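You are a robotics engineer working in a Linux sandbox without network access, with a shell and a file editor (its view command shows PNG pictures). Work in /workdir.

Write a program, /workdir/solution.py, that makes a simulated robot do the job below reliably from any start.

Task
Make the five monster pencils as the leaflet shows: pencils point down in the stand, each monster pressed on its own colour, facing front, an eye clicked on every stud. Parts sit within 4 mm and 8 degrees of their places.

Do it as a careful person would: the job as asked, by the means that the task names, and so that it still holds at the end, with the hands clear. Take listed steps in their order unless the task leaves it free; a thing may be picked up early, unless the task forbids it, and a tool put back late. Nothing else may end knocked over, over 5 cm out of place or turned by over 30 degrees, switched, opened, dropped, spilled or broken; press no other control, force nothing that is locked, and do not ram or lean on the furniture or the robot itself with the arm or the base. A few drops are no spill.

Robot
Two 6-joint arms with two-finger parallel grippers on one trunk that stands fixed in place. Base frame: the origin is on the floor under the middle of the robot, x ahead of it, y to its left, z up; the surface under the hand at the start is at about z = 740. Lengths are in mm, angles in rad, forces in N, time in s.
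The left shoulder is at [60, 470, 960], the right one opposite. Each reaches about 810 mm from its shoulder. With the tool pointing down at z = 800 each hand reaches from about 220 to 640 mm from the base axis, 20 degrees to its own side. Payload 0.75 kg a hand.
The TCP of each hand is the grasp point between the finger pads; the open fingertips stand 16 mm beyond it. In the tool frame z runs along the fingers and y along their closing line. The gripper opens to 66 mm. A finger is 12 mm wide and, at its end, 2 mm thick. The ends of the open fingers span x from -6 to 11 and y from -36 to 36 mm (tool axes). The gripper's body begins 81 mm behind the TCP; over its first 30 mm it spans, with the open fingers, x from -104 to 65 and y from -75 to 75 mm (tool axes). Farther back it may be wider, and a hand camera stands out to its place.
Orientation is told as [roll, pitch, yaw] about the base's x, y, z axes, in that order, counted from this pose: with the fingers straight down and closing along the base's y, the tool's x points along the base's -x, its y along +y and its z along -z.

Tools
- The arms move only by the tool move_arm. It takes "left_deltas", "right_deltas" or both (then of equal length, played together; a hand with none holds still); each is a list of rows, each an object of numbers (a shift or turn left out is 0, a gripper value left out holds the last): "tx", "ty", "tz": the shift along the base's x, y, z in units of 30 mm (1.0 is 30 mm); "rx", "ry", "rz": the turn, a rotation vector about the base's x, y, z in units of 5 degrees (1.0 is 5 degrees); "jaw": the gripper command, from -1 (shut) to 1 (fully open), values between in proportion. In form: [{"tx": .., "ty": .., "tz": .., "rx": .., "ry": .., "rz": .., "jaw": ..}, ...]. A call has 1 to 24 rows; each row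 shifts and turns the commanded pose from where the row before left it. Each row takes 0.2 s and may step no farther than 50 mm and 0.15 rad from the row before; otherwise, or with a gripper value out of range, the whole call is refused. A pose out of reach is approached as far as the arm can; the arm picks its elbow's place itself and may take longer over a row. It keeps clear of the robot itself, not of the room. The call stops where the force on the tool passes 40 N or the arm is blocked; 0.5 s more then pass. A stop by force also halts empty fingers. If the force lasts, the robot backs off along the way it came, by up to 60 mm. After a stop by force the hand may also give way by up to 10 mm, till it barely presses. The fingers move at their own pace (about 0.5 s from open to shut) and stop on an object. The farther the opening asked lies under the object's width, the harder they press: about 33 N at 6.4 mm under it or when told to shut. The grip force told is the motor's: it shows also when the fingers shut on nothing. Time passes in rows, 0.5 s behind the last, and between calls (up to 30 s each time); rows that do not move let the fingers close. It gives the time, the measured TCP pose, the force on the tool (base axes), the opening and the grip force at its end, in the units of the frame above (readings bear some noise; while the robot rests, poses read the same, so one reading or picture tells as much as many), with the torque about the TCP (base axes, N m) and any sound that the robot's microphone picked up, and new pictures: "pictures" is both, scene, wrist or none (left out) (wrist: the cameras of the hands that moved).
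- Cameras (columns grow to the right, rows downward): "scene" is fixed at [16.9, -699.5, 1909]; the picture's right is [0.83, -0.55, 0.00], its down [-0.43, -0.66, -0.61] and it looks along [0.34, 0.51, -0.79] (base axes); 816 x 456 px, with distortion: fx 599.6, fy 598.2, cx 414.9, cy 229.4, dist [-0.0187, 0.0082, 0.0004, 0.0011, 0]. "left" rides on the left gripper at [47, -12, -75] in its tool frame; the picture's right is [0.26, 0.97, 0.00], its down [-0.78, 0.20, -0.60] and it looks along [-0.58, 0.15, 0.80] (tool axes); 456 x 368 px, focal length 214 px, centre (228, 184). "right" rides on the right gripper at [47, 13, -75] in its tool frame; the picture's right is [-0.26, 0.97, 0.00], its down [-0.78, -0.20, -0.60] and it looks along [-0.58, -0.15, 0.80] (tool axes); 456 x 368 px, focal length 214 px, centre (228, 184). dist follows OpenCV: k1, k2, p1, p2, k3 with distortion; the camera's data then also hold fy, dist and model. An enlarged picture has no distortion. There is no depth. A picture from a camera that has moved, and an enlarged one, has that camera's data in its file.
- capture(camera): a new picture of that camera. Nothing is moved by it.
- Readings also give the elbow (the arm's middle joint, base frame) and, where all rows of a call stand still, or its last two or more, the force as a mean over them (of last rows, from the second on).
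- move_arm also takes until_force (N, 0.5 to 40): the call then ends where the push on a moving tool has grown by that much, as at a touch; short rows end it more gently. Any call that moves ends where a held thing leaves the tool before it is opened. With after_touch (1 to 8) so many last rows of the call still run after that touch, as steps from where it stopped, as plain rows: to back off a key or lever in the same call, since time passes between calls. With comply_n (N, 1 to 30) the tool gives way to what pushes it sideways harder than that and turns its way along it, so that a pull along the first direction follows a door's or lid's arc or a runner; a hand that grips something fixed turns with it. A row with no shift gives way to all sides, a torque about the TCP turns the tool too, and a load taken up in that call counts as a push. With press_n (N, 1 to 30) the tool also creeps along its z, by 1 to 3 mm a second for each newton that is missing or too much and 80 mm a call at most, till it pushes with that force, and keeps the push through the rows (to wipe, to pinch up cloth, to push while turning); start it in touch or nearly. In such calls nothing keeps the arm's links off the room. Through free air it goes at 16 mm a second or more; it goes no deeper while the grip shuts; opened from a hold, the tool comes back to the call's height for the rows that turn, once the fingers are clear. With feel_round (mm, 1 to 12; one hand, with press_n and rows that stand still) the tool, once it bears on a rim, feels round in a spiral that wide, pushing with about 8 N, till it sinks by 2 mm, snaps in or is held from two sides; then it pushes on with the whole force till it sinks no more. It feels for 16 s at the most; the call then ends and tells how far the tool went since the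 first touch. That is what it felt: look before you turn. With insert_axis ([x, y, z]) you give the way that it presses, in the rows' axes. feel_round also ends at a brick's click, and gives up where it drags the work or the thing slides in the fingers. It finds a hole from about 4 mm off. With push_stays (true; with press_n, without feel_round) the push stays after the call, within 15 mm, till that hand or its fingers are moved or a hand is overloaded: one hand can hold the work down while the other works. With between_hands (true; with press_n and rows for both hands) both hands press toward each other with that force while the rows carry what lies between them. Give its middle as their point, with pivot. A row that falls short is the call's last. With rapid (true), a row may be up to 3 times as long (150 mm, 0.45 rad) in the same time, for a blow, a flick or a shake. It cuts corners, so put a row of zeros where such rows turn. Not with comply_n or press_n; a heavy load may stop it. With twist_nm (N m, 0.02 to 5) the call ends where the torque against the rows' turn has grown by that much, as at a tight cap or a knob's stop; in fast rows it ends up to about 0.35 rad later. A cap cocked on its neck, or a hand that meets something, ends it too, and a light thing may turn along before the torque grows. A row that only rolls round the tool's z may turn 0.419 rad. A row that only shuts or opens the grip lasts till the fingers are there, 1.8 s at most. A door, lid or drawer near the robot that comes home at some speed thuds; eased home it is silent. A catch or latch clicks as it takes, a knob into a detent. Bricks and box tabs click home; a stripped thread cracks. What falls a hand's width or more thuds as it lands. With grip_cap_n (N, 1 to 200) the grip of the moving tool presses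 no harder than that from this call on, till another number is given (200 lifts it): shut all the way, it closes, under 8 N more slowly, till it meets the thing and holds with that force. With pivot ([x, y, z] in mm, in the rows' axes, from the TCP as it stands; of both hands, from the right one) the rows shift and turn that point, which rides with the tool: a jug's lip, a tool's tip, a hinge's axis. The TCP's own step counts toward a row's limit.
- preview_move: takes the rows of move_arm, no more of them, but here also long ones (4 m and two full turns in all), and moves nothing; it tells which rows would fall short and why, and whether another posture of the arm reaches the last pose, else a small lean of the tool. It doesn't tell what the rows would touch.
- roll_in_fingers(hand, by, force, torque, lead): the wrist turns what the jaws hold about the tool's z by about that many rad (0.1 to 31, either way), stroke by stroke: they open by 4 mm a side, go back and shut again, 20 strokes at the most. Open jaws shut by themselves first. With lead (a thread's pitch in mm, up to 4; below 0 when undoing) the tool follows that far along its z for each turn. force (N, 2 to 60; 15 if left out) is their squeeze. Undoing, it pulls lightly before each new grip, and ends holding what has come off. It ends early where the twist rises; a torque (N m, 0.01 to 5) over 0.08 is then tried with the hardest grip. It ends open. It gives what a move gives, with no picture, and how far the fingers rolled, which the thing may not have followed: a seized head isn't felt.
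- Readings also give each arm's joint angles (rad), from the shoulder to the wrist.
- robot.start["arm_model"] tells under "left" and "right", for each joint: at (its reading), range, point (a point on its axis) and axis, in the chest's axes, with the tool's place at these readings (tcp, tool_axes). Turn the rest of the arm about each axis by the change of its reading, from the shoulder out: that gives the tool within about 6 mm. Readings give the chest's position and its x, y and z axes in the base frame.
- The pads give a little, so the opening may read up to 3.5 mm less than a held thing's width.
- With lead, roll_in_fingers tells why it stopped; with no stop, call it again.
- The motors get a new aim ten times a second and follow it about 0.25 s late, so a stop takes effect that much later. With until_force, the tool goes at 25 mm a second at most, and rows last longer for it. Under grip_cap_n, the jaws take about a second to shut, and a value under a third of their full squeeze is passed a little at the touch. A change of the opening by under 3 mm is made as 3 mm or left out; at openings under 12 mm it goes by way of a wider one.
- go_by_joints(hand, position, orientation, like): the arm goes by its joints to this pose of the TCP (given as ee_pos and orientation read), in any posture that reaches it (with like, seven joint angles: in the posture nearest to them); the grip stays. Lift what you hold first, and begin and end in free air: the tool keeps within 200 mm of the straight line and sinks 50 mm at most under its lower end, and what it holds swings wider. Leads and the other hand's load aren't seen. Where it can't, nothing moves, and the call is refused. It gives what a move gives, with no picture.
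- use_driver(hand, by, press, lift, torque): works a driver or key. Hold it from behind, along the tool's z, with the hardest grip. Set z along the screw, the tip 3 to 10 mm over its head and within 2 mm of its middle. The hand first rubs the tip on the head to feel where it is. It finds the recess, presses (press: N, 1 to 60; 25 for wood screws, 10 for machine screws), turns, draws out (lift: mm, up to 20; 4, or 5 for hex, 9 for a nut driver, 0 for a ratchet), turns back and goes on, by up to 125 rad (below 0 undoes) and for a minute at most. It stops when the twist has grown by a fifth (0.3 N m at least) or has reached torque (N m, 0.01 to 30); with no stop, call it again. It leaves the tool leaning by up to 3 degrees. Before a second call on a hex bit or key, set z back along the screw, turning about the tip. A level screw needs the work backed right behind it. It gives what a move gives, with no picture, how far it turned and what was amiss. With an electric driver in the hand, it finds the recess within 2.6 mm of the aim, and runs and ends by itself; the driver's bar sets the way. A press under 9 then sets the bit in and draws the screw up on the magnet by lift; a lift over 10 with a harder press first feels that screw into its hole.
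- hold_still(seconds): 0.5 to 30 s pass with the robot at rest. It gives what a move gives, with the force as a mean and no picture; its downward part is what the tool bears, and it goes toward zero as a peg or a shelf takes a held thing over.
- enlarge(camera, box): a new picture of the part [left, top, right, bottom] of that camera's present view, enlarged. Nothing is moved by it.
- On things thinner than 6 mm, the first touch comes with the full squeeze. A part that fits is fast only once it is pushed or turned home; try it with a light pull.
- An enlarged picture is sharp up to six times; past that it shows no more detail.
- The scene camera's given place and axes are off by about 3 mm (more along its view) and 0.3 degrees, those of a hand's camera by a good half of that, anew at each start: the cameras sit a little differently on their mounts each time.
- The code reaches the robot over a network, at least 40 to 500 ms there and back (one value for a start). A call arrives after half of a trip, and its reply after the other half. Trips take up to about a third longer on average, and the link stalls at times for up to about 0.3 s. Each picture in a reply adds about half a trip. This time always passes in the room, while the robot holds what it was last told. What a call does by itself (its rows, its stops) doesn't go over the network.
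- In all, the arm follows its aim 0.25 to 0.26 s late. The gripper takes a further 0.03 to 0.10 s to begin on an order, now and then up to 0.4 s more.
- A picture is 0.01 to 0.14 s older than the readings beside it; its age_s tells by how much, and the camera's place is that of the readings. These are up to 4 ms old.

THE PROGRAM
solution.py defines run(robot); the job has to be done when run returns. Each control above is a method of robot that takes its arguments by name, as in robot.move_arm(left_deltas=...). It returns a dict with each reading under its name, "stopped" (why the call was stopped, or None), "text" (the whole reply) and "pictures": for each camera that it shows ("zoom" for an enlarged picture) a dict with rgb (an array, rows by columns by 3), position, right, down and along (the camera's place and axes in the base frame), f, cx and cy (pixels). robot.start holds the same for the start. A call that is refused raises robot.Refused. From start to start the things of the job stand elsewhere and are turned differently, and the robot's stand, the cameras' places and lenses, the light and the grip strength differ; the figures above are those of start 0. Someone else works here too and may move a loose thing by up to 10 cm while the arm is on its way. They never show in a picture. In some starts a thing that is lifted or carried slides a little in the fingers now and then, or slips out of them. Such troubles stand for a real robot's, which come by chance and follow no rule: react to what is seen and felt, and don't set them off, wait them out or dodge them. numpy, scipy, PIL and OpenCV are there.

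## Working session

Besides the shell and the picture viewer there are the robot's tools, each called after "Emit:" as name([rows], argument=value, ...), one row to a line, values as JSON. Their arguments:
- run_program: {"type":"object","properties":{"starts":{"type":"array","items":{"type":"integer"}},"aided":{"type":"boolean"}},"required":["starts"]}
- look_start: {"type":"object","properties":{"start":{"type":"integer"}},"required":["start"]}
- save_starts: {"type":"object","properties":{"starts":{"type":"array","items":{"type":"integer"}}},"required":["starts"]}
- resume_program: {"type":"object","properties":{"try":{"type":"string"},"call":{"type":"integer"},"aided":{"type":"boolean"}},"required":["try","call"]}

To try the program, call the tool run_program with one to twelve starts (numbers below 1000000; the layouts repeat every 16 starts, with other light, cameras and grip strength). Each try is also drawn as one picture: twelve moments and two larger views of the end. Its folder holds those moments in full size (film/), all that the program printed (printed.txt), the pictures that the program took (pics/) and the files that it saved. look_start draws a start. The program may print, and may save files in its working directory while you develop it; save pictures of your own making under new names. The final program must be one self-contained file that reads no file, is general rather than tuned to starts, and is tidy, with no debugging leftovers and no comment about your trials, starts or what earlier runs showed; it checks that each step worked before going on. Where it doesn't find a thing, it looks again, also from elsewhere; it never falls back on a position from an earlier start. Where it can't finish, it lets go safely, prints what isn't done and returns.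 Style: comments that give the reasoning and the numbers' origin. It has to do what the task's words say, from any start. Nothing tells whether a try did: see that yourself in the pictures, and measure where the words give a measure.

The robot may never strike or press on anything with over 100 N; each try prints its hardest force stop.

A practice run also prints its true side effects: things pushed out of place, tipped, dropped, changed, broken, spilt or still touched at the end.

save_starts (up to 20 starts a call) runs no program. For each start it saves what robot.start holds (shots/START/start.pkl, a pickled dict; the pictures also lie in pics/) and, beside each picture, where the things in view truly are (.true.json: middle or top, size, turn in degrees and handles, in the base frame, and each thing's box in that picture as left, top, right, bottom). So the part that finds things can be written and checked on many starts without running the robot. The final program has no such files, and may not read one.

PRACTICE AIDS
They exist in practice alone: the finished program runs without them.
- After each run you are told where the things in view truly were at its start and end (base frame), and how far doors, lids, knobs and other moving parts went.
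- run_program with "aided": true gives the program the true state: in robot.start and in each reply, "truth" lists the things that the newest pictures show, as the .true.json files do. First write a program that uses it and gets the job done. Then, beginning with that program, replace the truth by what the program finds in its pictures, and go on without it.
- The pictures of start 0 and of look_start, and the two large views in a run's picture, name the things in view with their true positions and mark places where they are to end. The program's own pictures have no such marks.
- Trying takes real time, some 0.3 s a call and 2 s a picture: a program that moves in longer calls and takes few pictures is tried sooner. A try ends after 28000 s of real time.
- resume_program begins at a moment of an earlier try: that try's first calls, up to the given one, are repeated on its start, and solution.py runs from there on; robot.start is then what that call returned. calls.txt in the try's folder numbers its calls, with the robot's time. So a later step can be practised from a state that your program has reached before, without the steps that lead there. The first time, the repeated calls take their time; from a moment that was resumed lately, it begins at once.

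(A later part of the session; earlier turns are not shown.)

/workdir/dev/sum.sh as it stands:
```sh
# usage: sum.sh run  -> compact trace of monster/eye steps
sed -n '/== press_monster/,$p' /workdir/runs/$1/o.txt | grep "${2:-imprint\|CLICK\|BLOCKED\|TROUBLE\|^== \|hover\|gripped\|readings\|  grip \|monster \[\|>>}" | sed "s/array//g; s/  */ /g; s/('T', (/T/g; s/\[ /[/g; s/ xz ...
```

View /tmp/a.png

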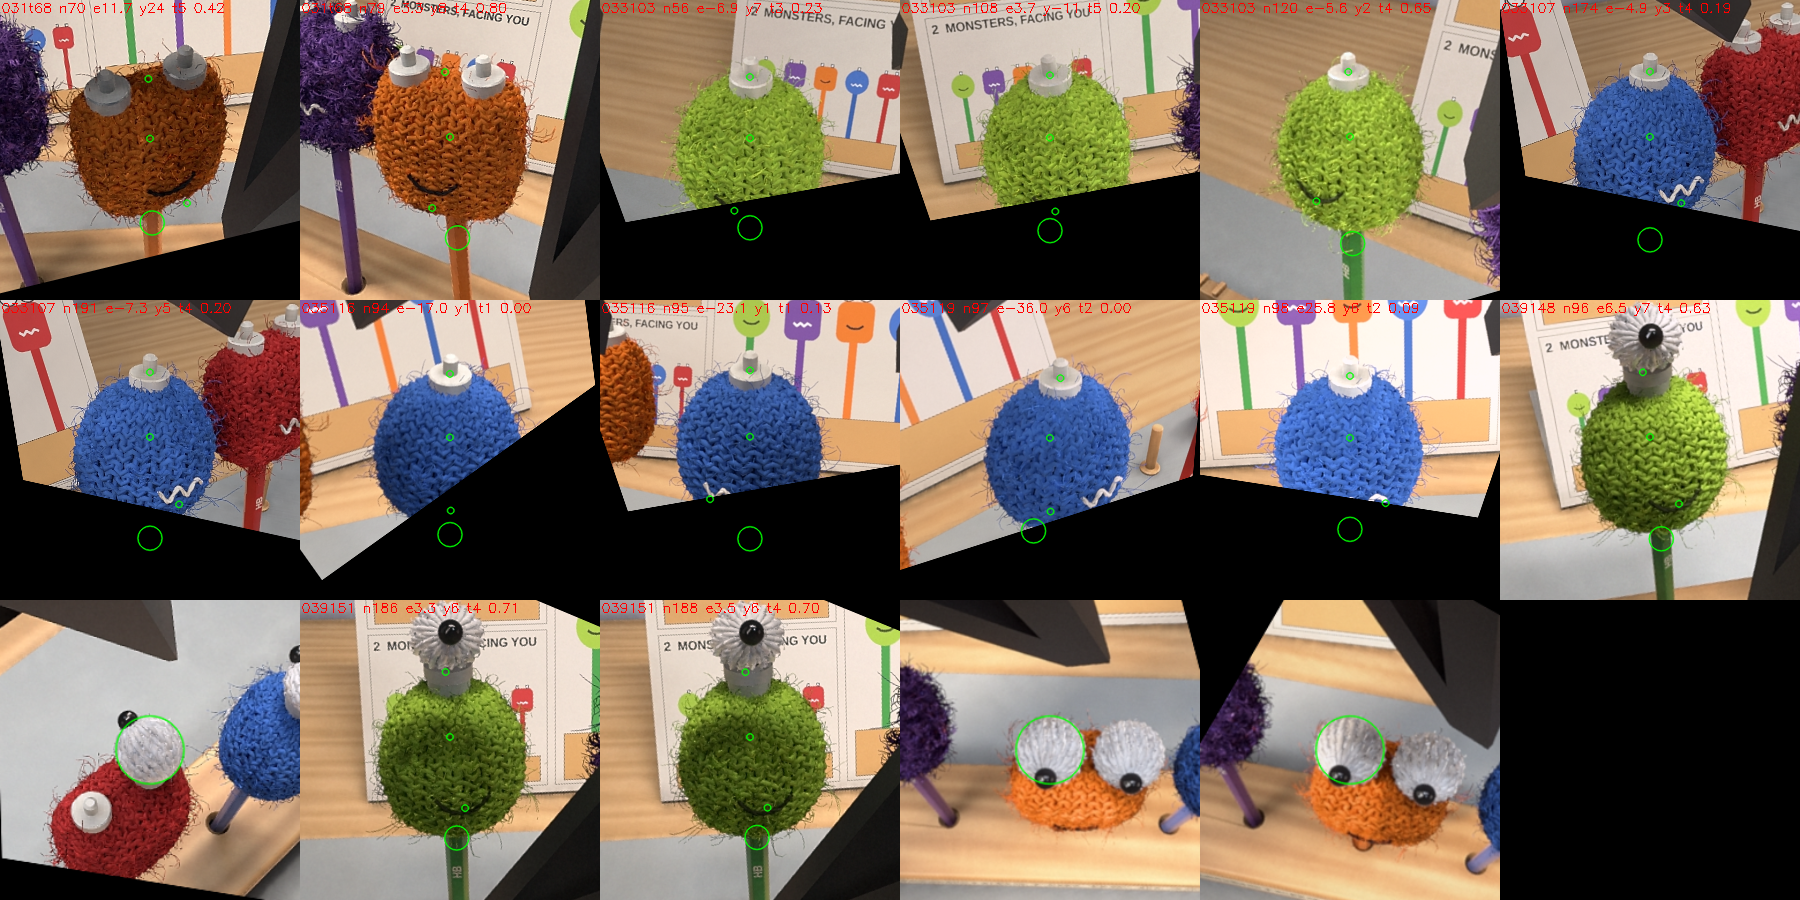

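```bash
cd /workdir && sed -n '/== press_monster purple/,/== turn_front purple/p' runs/039_start151/o.txt | grep "imprint\|TROUBLE\|  grip \|gripped\|lifted\|hover\|relaxed\|opened\|   monster\|choose\|BLOCK\|CLICK" | sed "s/array//g; s/  */ /g; s/('T', (/T/g; s/\[ /[/g; s/ xz.*cost/ cost/" | cut -c1-150; sed -n '/== press_eye purple monster time 2839/,/== press_eye orange/p' runs/039_start151/o.txt | grep "imprint\|TROUBLE\|  grip \|gripped\|lifted\|hover\|relaxed\|opened\|   eye\|choose\|BLOCK\|CLICK\|readings" | sed "s/array//g; s/  */ /g; s/('T', (/T/g; s/\[ /[/g; s/ xz.*cost/ cost/" | cut -c1-150
```

```text
 monster [517.3 -201.9 791.3] 0.68 pair 2.0 scores 0.76 0.52 0.35 miss 0.11 lean [0. 0.] ([515.0, -205.0, 792.0], 0.0, 0)
 choose 2.23 2.23 None
 grip purple monster right az 72.0 tilt 46.0 slant 0.0 cost 2.23
 imprint [1.5 0.3] 0.65 0.51
 gripped purple monster 33.6 [0.5 -0.7 0.1] [0.2 -0.2 0.4] T[2.4, 4.9, 0.3]), 1, 0)
 lifted [2.3 1. 50. ] T[1.7, 5.9, 0.4]), 3, 3)
 hover [9.5 0.9 0.2] [-0. 0. 0.] T[0.4, 5.6, 0.1]), 3, 2) ([428.0, 86.0, 842.0], -1.0, 3)
 imprint [0.6 2.1] 0.44 0.11
TROUBLE the purple monster has slid in the fingers 563
 relaxed [280.5 -14.7 781.3] 60.52 [-5.7 -4.4 0.3] 31.5 T[-1.5, 4.3, 0.3]), 7, 3)
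 opened [0.4 0.4 1.1] 49.5 T[-0.5, 2.3, 5.3]), 7, 2)
 monster [281.9 -14.2 775.4] 56.1 pair 54.0 scores 0.73 0.36 0.38 miss 0.21 lean [0. 0.] ([281.0, -17.0, 776.0], 54.0, 2)
 choose 2.12 2.12 None
 grip purple monster right az 72.0 tilt 46.0 slant 0.0 cost 2.12
 imprint [0.3 -2.4] 0.28 0.04
 gripped purple monster 32.1 [0. -0.1 -0.3] [0.4 1.1 -0.4] T[-1.9, 2.9, -2.1]), 4, 4)
 lifted [1.9 1.3 51.6] T[-1. , 3.2, -2.5]), 5, 4)
 hover [9.2 0.3 1. ] [-0. 0. -0.] T[-0.3, 5.5, -2.8]), 5, 5) ([428.0, 86.0, 842.0], 0.0, 3)
 imprint [0. 0.] 0.56 0.56
 BLOCKED
 hover [11.1 1.3 0. ] [-0.5 -1.5 0. ] T[0.3, 2.5, -2.6]), 7, 4) ([428.0, 87.0, 842.0], -1.0, 4)
 imprint [1.2 0. ] 0.48 0.48
 BLOCKED
 hover [10.7 3.2 0.8] [0.5 1.5 -0. ] T[1.1, 2.2, -2.7]), 7, 4) ([428.0, 87.0, 842.0], -1.0, 4)
 imprint [1.5 0. ] 0.42 0.41
 BLOCKED
 hover [10.9 4.7 0.3] [-1.5 0.5 -0. ] T[1.3, 2.4, -3. ]), 7, 5) ([428.0, 88.0, 842.0], 0.0, 4)
 imprint [1.5 0. ] 0.43 0.36
 BLOCKED
 hover [10.6 4. 0.8] [1.5 -0.5 0. ] T[1.4, 3.1, -3.5]), 8, 5) ([428.0, 88.0, 842.0], 0.0, 4)
 imprint [1.8 0. ] 0.39 0.24
TROUBLE the purple monster has slid in the fingers 750
 relaxed [280.3 25.2 778.5] 61.13 [-5.4 -6. 0.4] 31.2 T[1.3, 2.2, -2.5]), 8, 4)
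 opened [0.7 0.4 0.8] 49.2 T[2.3, 3.2, 2.5]), 8, 2)
 monster [278.7 24. 775.2] 55.25 pair 54.0 scores 0.84 0.43 0.37 miss 0.81 lean [0. 0.] ([278.0, 22.0, 776.0], 53.0, 2)
 choose 2.09 2.09 None
 grip purple monster right az 78.0 tilt 46.0 slant 0.0 cost 2.09
 imprint [0. -0.3] 0.59 0.59
 gripped purple monster 31.8 [1. 0.3 0.4] [1. -0. 0.2] T[1.7, 0. , 1.8]), 2, 2)
 lifted [0.5 -0.4 50. ] T[1.2, 0.7, 1.8]), 2, 2)
 hover [10.8 4. 0.5] [-0. 0. -0.] T[-0.5, 1. , 1.7]), 2, 2) ([428.0, 88.0, 842.0], 0.0, 4)
 imprint [0. 0.] 0.53 0.53
 BLOCKED
 hover [11.1 4.6 0. ] [-0.3 -1.6 0. ] T[2.7, 1.7, 2. ]), 3, 2) ([428.0, 88.0, 842.0], 0.0, 5)
 imprint [0.6 0.3] 0.5 0.5
 BLOCKED
 hover [10.7 4.8 -0. ] [0.3 1.6 -0. ] T[2.1, 1.9, 1.9]), 4, 2) ([428.0, 88.0, 842.0], 1.0, 4)
 imprint [0.6 0.6] 0.5 0.5
 BLOCKED
 hover [11.3 4.5 0.5] [-1.6 0.3 -0. ] T[2.6, 2.7, 1.7]), 4, 2) ([428.0, 88.0, 842.0], 0.0, 5)
 imprint [0.6 0.6] 0.45 0.45
 BLOCKED
 hover [11.3 4.3 0.3] [1.6 -0.3 0. ] T[2.9, 2.5, 1. ]), 4, 2) ([428.0, 88.0, 842.0], 0.0, 5)
 imprint [0.9 0.6] 0.46 0.46
 CLICK [2.6 3.2 -25.8]
 relaxed [435.6 95.1 939.6] 0.98 [-7.7 -8.1 -1.6] 31.5 T[2.6, 2.1, 1.6]), 5, 4)
 opened [-0.3 1.2 1.9] 49.5 T[0.6, 11.1, 10.6]), 5, 4)
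 eye [280.5 -144.1 757.2] -35.3 scores 1.15 0.79 9.42 ([277.0, -145.0, 758.0], -36.0, 0)
 eye [335.9 -221.8 757.2] -34.9 scores 1.15 0.77 9.33 ([332.0, -223.0, 758.0], -36.0, 0)
 eye [280.8 -195.6 757.2] 40.02 scores 1.1 0.83 9.34 ([277.0, -199.0, 758.0], 40.0, 0)
 choose 2.19 inf (([329. , -57. , 757.2]), np.float64(-30.0))
 grip white eye right az 170.0 tilt 12.0 slant 3.08 cost 0.31
 imprint [-0.2 -1. ] 0.53 0.3
 readings say [0.8 0.1 -1.8] picture [-0.8 -0.4 -0.5]
 gripped white eye 17.4 [-0. -0.3 0.7] [-0.9 -0.7 0.2] T[2.4, 3.4, -0.6]), 2, 1)
 lifted [0.7 0.5 47.2] T[2.1, 2.9, -0.4]), 1, 1)
 relaxed [329.8 -52.1 765.2] -30.21 [-4.8 -5.7 0.3] 17.4 T[1.8, 1.9, -0.8]), 2, 2)
 opened [-0.3 0.5 0.2] 23.4 T[2.8, 1.9, 7.2]), 2, 0)
 eye [329.8 -52. 757.2] -31.98 scores 1.16 0.62 9.84 ([327.0, -54.0, 758.0], -32.0, 0)
 choose 0.89 0.89 None
 grip white eye left az -40.0 tilt 20.0 slant 5.07 cost 0.89
 imprint [-0.3 -1.6] 0.19 0.07
 readings say [0.1 0.3 -0.2] picture [-1.4 -0.1 -0.7]
 gripped white eye 17.4 [0.7 -1.6 -0.8] [-0.7 -1.7 -1.5] T[-1.1, 2. , 0.3]), 6, 7)
 relaxed [325.9 -53. 761.3] -31.98 [-1.3 2. 2.2] 17.4 T[-1.1, 2. , 0.3]), 6, 7)
 opened [0.5 0.4 -0.3] 23.4 T[-2.1, 1. , 3.3]), 6, 0)
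TROUBLE the eye turned as the fingers closed 1498
 eye [331.3 -53.2 761.3] -38.33 scores 1.18 0.62 9.27 ([328.0, -54.0, 758.0], -38.0, 0)
 choose 0.91 0.91 None
 grip white eye left az -40.0 tilt 20.0 slant 5.07 cost 0.91
 imprint [-0.9 -1.6] 0.29 0.07
 readings say [0.9 -0.6 -0.2] picture [-1.6 -0.5 -0.7]
 gripped white eye 17.4 [-0.3 -0. -0.5] [-1.8 -0.6 -1.2] T[0.1, 2.1, 0. ]), 13, 4)
 lifted [2.7 -0.7 46.7] T[0.9, 2.4, -0.3]), 12, 4)
 hover 0 [0. 0. 0.] T[-0.7, 3.3, 0.1]), 12, 3) T[-0.6, 1.8, -0. ]), 0, 4)
 imprint [0. 0.] 0.55 0.55
 CLICK [0. -0.8 -1.5]
 relaxed [436.5 98.3 959.6] -4.26 [-3.8 2.1 0.3] 17.4 T[-0.5, 3.3, -0.4]), 12, 2)
 opened [0.5 0.5 -0.1] 23.4 T[-0.5, 2.3, -1.4]), 12, 4)
```

```bash
cd /workdir && for r in 144 148 151 155; do echo "## $r"; grep "^== \|   monster\|   left \[" runs/039_start$r/o.txt | sed -n '/turn_front green/,$p' | awk '/^== /{t=$2" "$3} /monster \[/&&t~/turn_front|check_fin/{print t, $0} /left \[/{print t,$0}' | sed "s/array//g; s/  */ /g; s/('T', (/T/g; s/\[ /[/g; s/monster \[[^]]*\]//; s/scores.*lean//; s/\.0,/,/g; s/\.0\]/]/g" | cut -c1-150; done
```

```text
## 144
turn_front green  2.45 pair -0.86  [-0.3 -1.9] ([532, 147, 929], 0, 3)
turn_front purple  3.48 pair 5.58  [0.1 -3.2] ([529, 77, 929], 3, 4)
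turn_front orange  -1.7 pair -0.83  [-0. 0.6] ([532, 22, 929], -2, 3)
turn_front blue  -2.32 pair 0.19  [0. -1.4] ([528, -51, 929], -3, 2)
turn_front red  -1.42 pair -1.75  [-0. 0.] ([528, -113, 929], -2, 2)
press_eye green left [-2.5 3.3 -4.1] 0.43 T[-0.8, -1.2, 3. ]), 0, 4) ([534, 148, 929], 2, 4) ([535, 147, 961], 3, 4)
## 148
turn_front green  -0.21 pair -0.41  [0. 1.5] ([425, 308, 929], -1, 2)
turn_front purple  -2.72 pair -2.22  [0. -0.4] ([432, 237, 929], -3, 3)
turn_front orange  3.27 pair 1.86  [0.1 -4.3] ([422, 161, 929], 2, 4)
turn_front blue  2.74 pair 1.57  [0. -0.6] ([428, 105, 929], 1, 2)
turn_front red  -1.93 pair -0.75  [0. 1.5] ([429, 43, 929], -2, 3)
press_eye green left [-5.3 -1.6 -2.5] 0.18 T[6.1, 2. , 1.7]), -1, 4) ([426, 312, 929], 7, 4) ([426, 314, 961], 1, 4)
## 151
turn_front green  5.72 pair -0.98  [0.1 1.9] ([427, 156, 929], 5, 2)
turn_front green  -1.82 pair 0.2  [0.1 2.6] ([428, 158, 929], -1, 3)
turn_front purple  -3.43 pair -1.02  [-0. -0.1] ([435, 84, 929], -4, 4)
turn_front orange  -1.86 pair -1.26  [-0.4 2.2] ([425, 24, 929], -2, 2)
turn_front blue  7.69 pair 0.86  [0. 2.3] ([433, -42, 929], 6, 4)
turn_front blue  -0.04 pair 0.27  [0. 2.1] ([431, -42, 929], -1, 3)
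turn_front red  -1.27 pair -1.54  [0.2 4.2] ([428, -102, 929], -2, 4)
press_eye green left [4.4 1.1 4.3] 0.34 T[-0.1, 3.4, 0. ]), -2, 4) ([432, 158, 929], 0, 4) ([433, 159, 961], -1, 4)
press_eye purple left [-0.8 1.4 -1. ] 0.21 T[1.9, 0.2, -1.8]), 0, 4) ([435, 85, 929], -4, 4) ([436, 74, 961], -4, 4)
press_eye purple left [-0.2 -0.5 0.2] 0.48 T[-0.5, 2.3, -1.4]), 12, 4) ([435, 85, 929], -5, 4) ([437, 96, 961], -16, 4)
press_eye orange left [1. -9.5 -2.6] 0.31 T[5.2, 5.3, 4.3]), 0, 3) ([431, 25, 929], 3, 3) ([430, 37, 960], -1, 3)
press_eye orange left [-3.9 -6.2 -8.1] 0.47 T[3.6, 8.1, 10.4]), -9, 3) ([431, 25, 929], 11, 3) ([434, 15, 961], 8, 3)
press_eye blue left [-5.4 -2.8 -5.2] 0.28 T[7.3, 6.1, 6. ]), 2, 4) ([434, -43, 929], 10, 4) ([435, -42, 961], -1, 4)
press_eye red left [-5. -5.2 -0.7] 0.29 False ([420, -104, 929], -3, 4) ([436, -41, 961], -1, 5)
press_eye red left [1.8 -5.8 -7.7] 0.61 False ([421, -102, 929], -2, 4) ([436, -40, 960], -1, 5)
check_finished green  12.1 pair -1.82  [0.1 4.2] ([434, 157, 929], 6, 4)
check_finished green  -18.46 pair -1.82  [-0.7 -5.5] ([434, 157, 929], 6, 4)
## 155
turn_front green  1.29 pair -0.32  [-0. -1.8] ([534, 248, 929], 0, 4)
turn_front purple  -0.7 pair 1.15  [-0. 1.9] ([525, 191, 929], -1, 2)
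turn_front orange  0.14 pair 1.54  [0. 0.7] ([518, 123, 929], 0, 3)
turn_front blue  0.14 pair -0.9  [-0. 1.] ([522, 56, 929], -1, 1)
turn_front red  -0.8 pair -0.9  [0. 0.5] ([528, -10, 929], 0, 2)
press_eye green left [-1.3 1.1 -0.9] 0.32 T[7.4, -3.7, 1.8]), 1, 5) ([534, 247, 929], 0, 5) ([535, 246, 961], 0, 5)
press_eye purple left [0.2 -1.7 1.1] 0.34 T[5.1, -1.5, 3.3]), -3, 4) ([533, 190, 929], 1, 4) ([535, 180, 961], 1, 4)
press_eye purple left [0.3 -1.2 1.2] 0.23 T[3.8, -0.4, 5.6]), 1, 4) ([534, 187, 929], 1, 4) ([535, 198, 960], -2, 4)
press_eye orange left [0. -0.4 -0.2] 0.34 T[6.3, -1.8, 5. ]), 0, 4) ([513, 120, 929], 1, 4) ([510, 110, 960], -1, 4)
press_eye orange left [5.6 6.2 0.7] 0.18 T[4.5, 23.4, 5.8]), 3, 4) ([514, 116, 929], -1, 4) ([510, 104, 960], -3, 4)
turn_front orange  11.81 pair 0.14  [0.2 1.2] ([514, 116, 929], -1, 4)
turn_front orange  14.9 pair -1.86  [-0.1 3. ] ([514, 116, 929], -1, 4)
turn_front orange  3.48 pair 0.14  [-0.2 -1.4] ([514, 116, 929], -1, 4)
```

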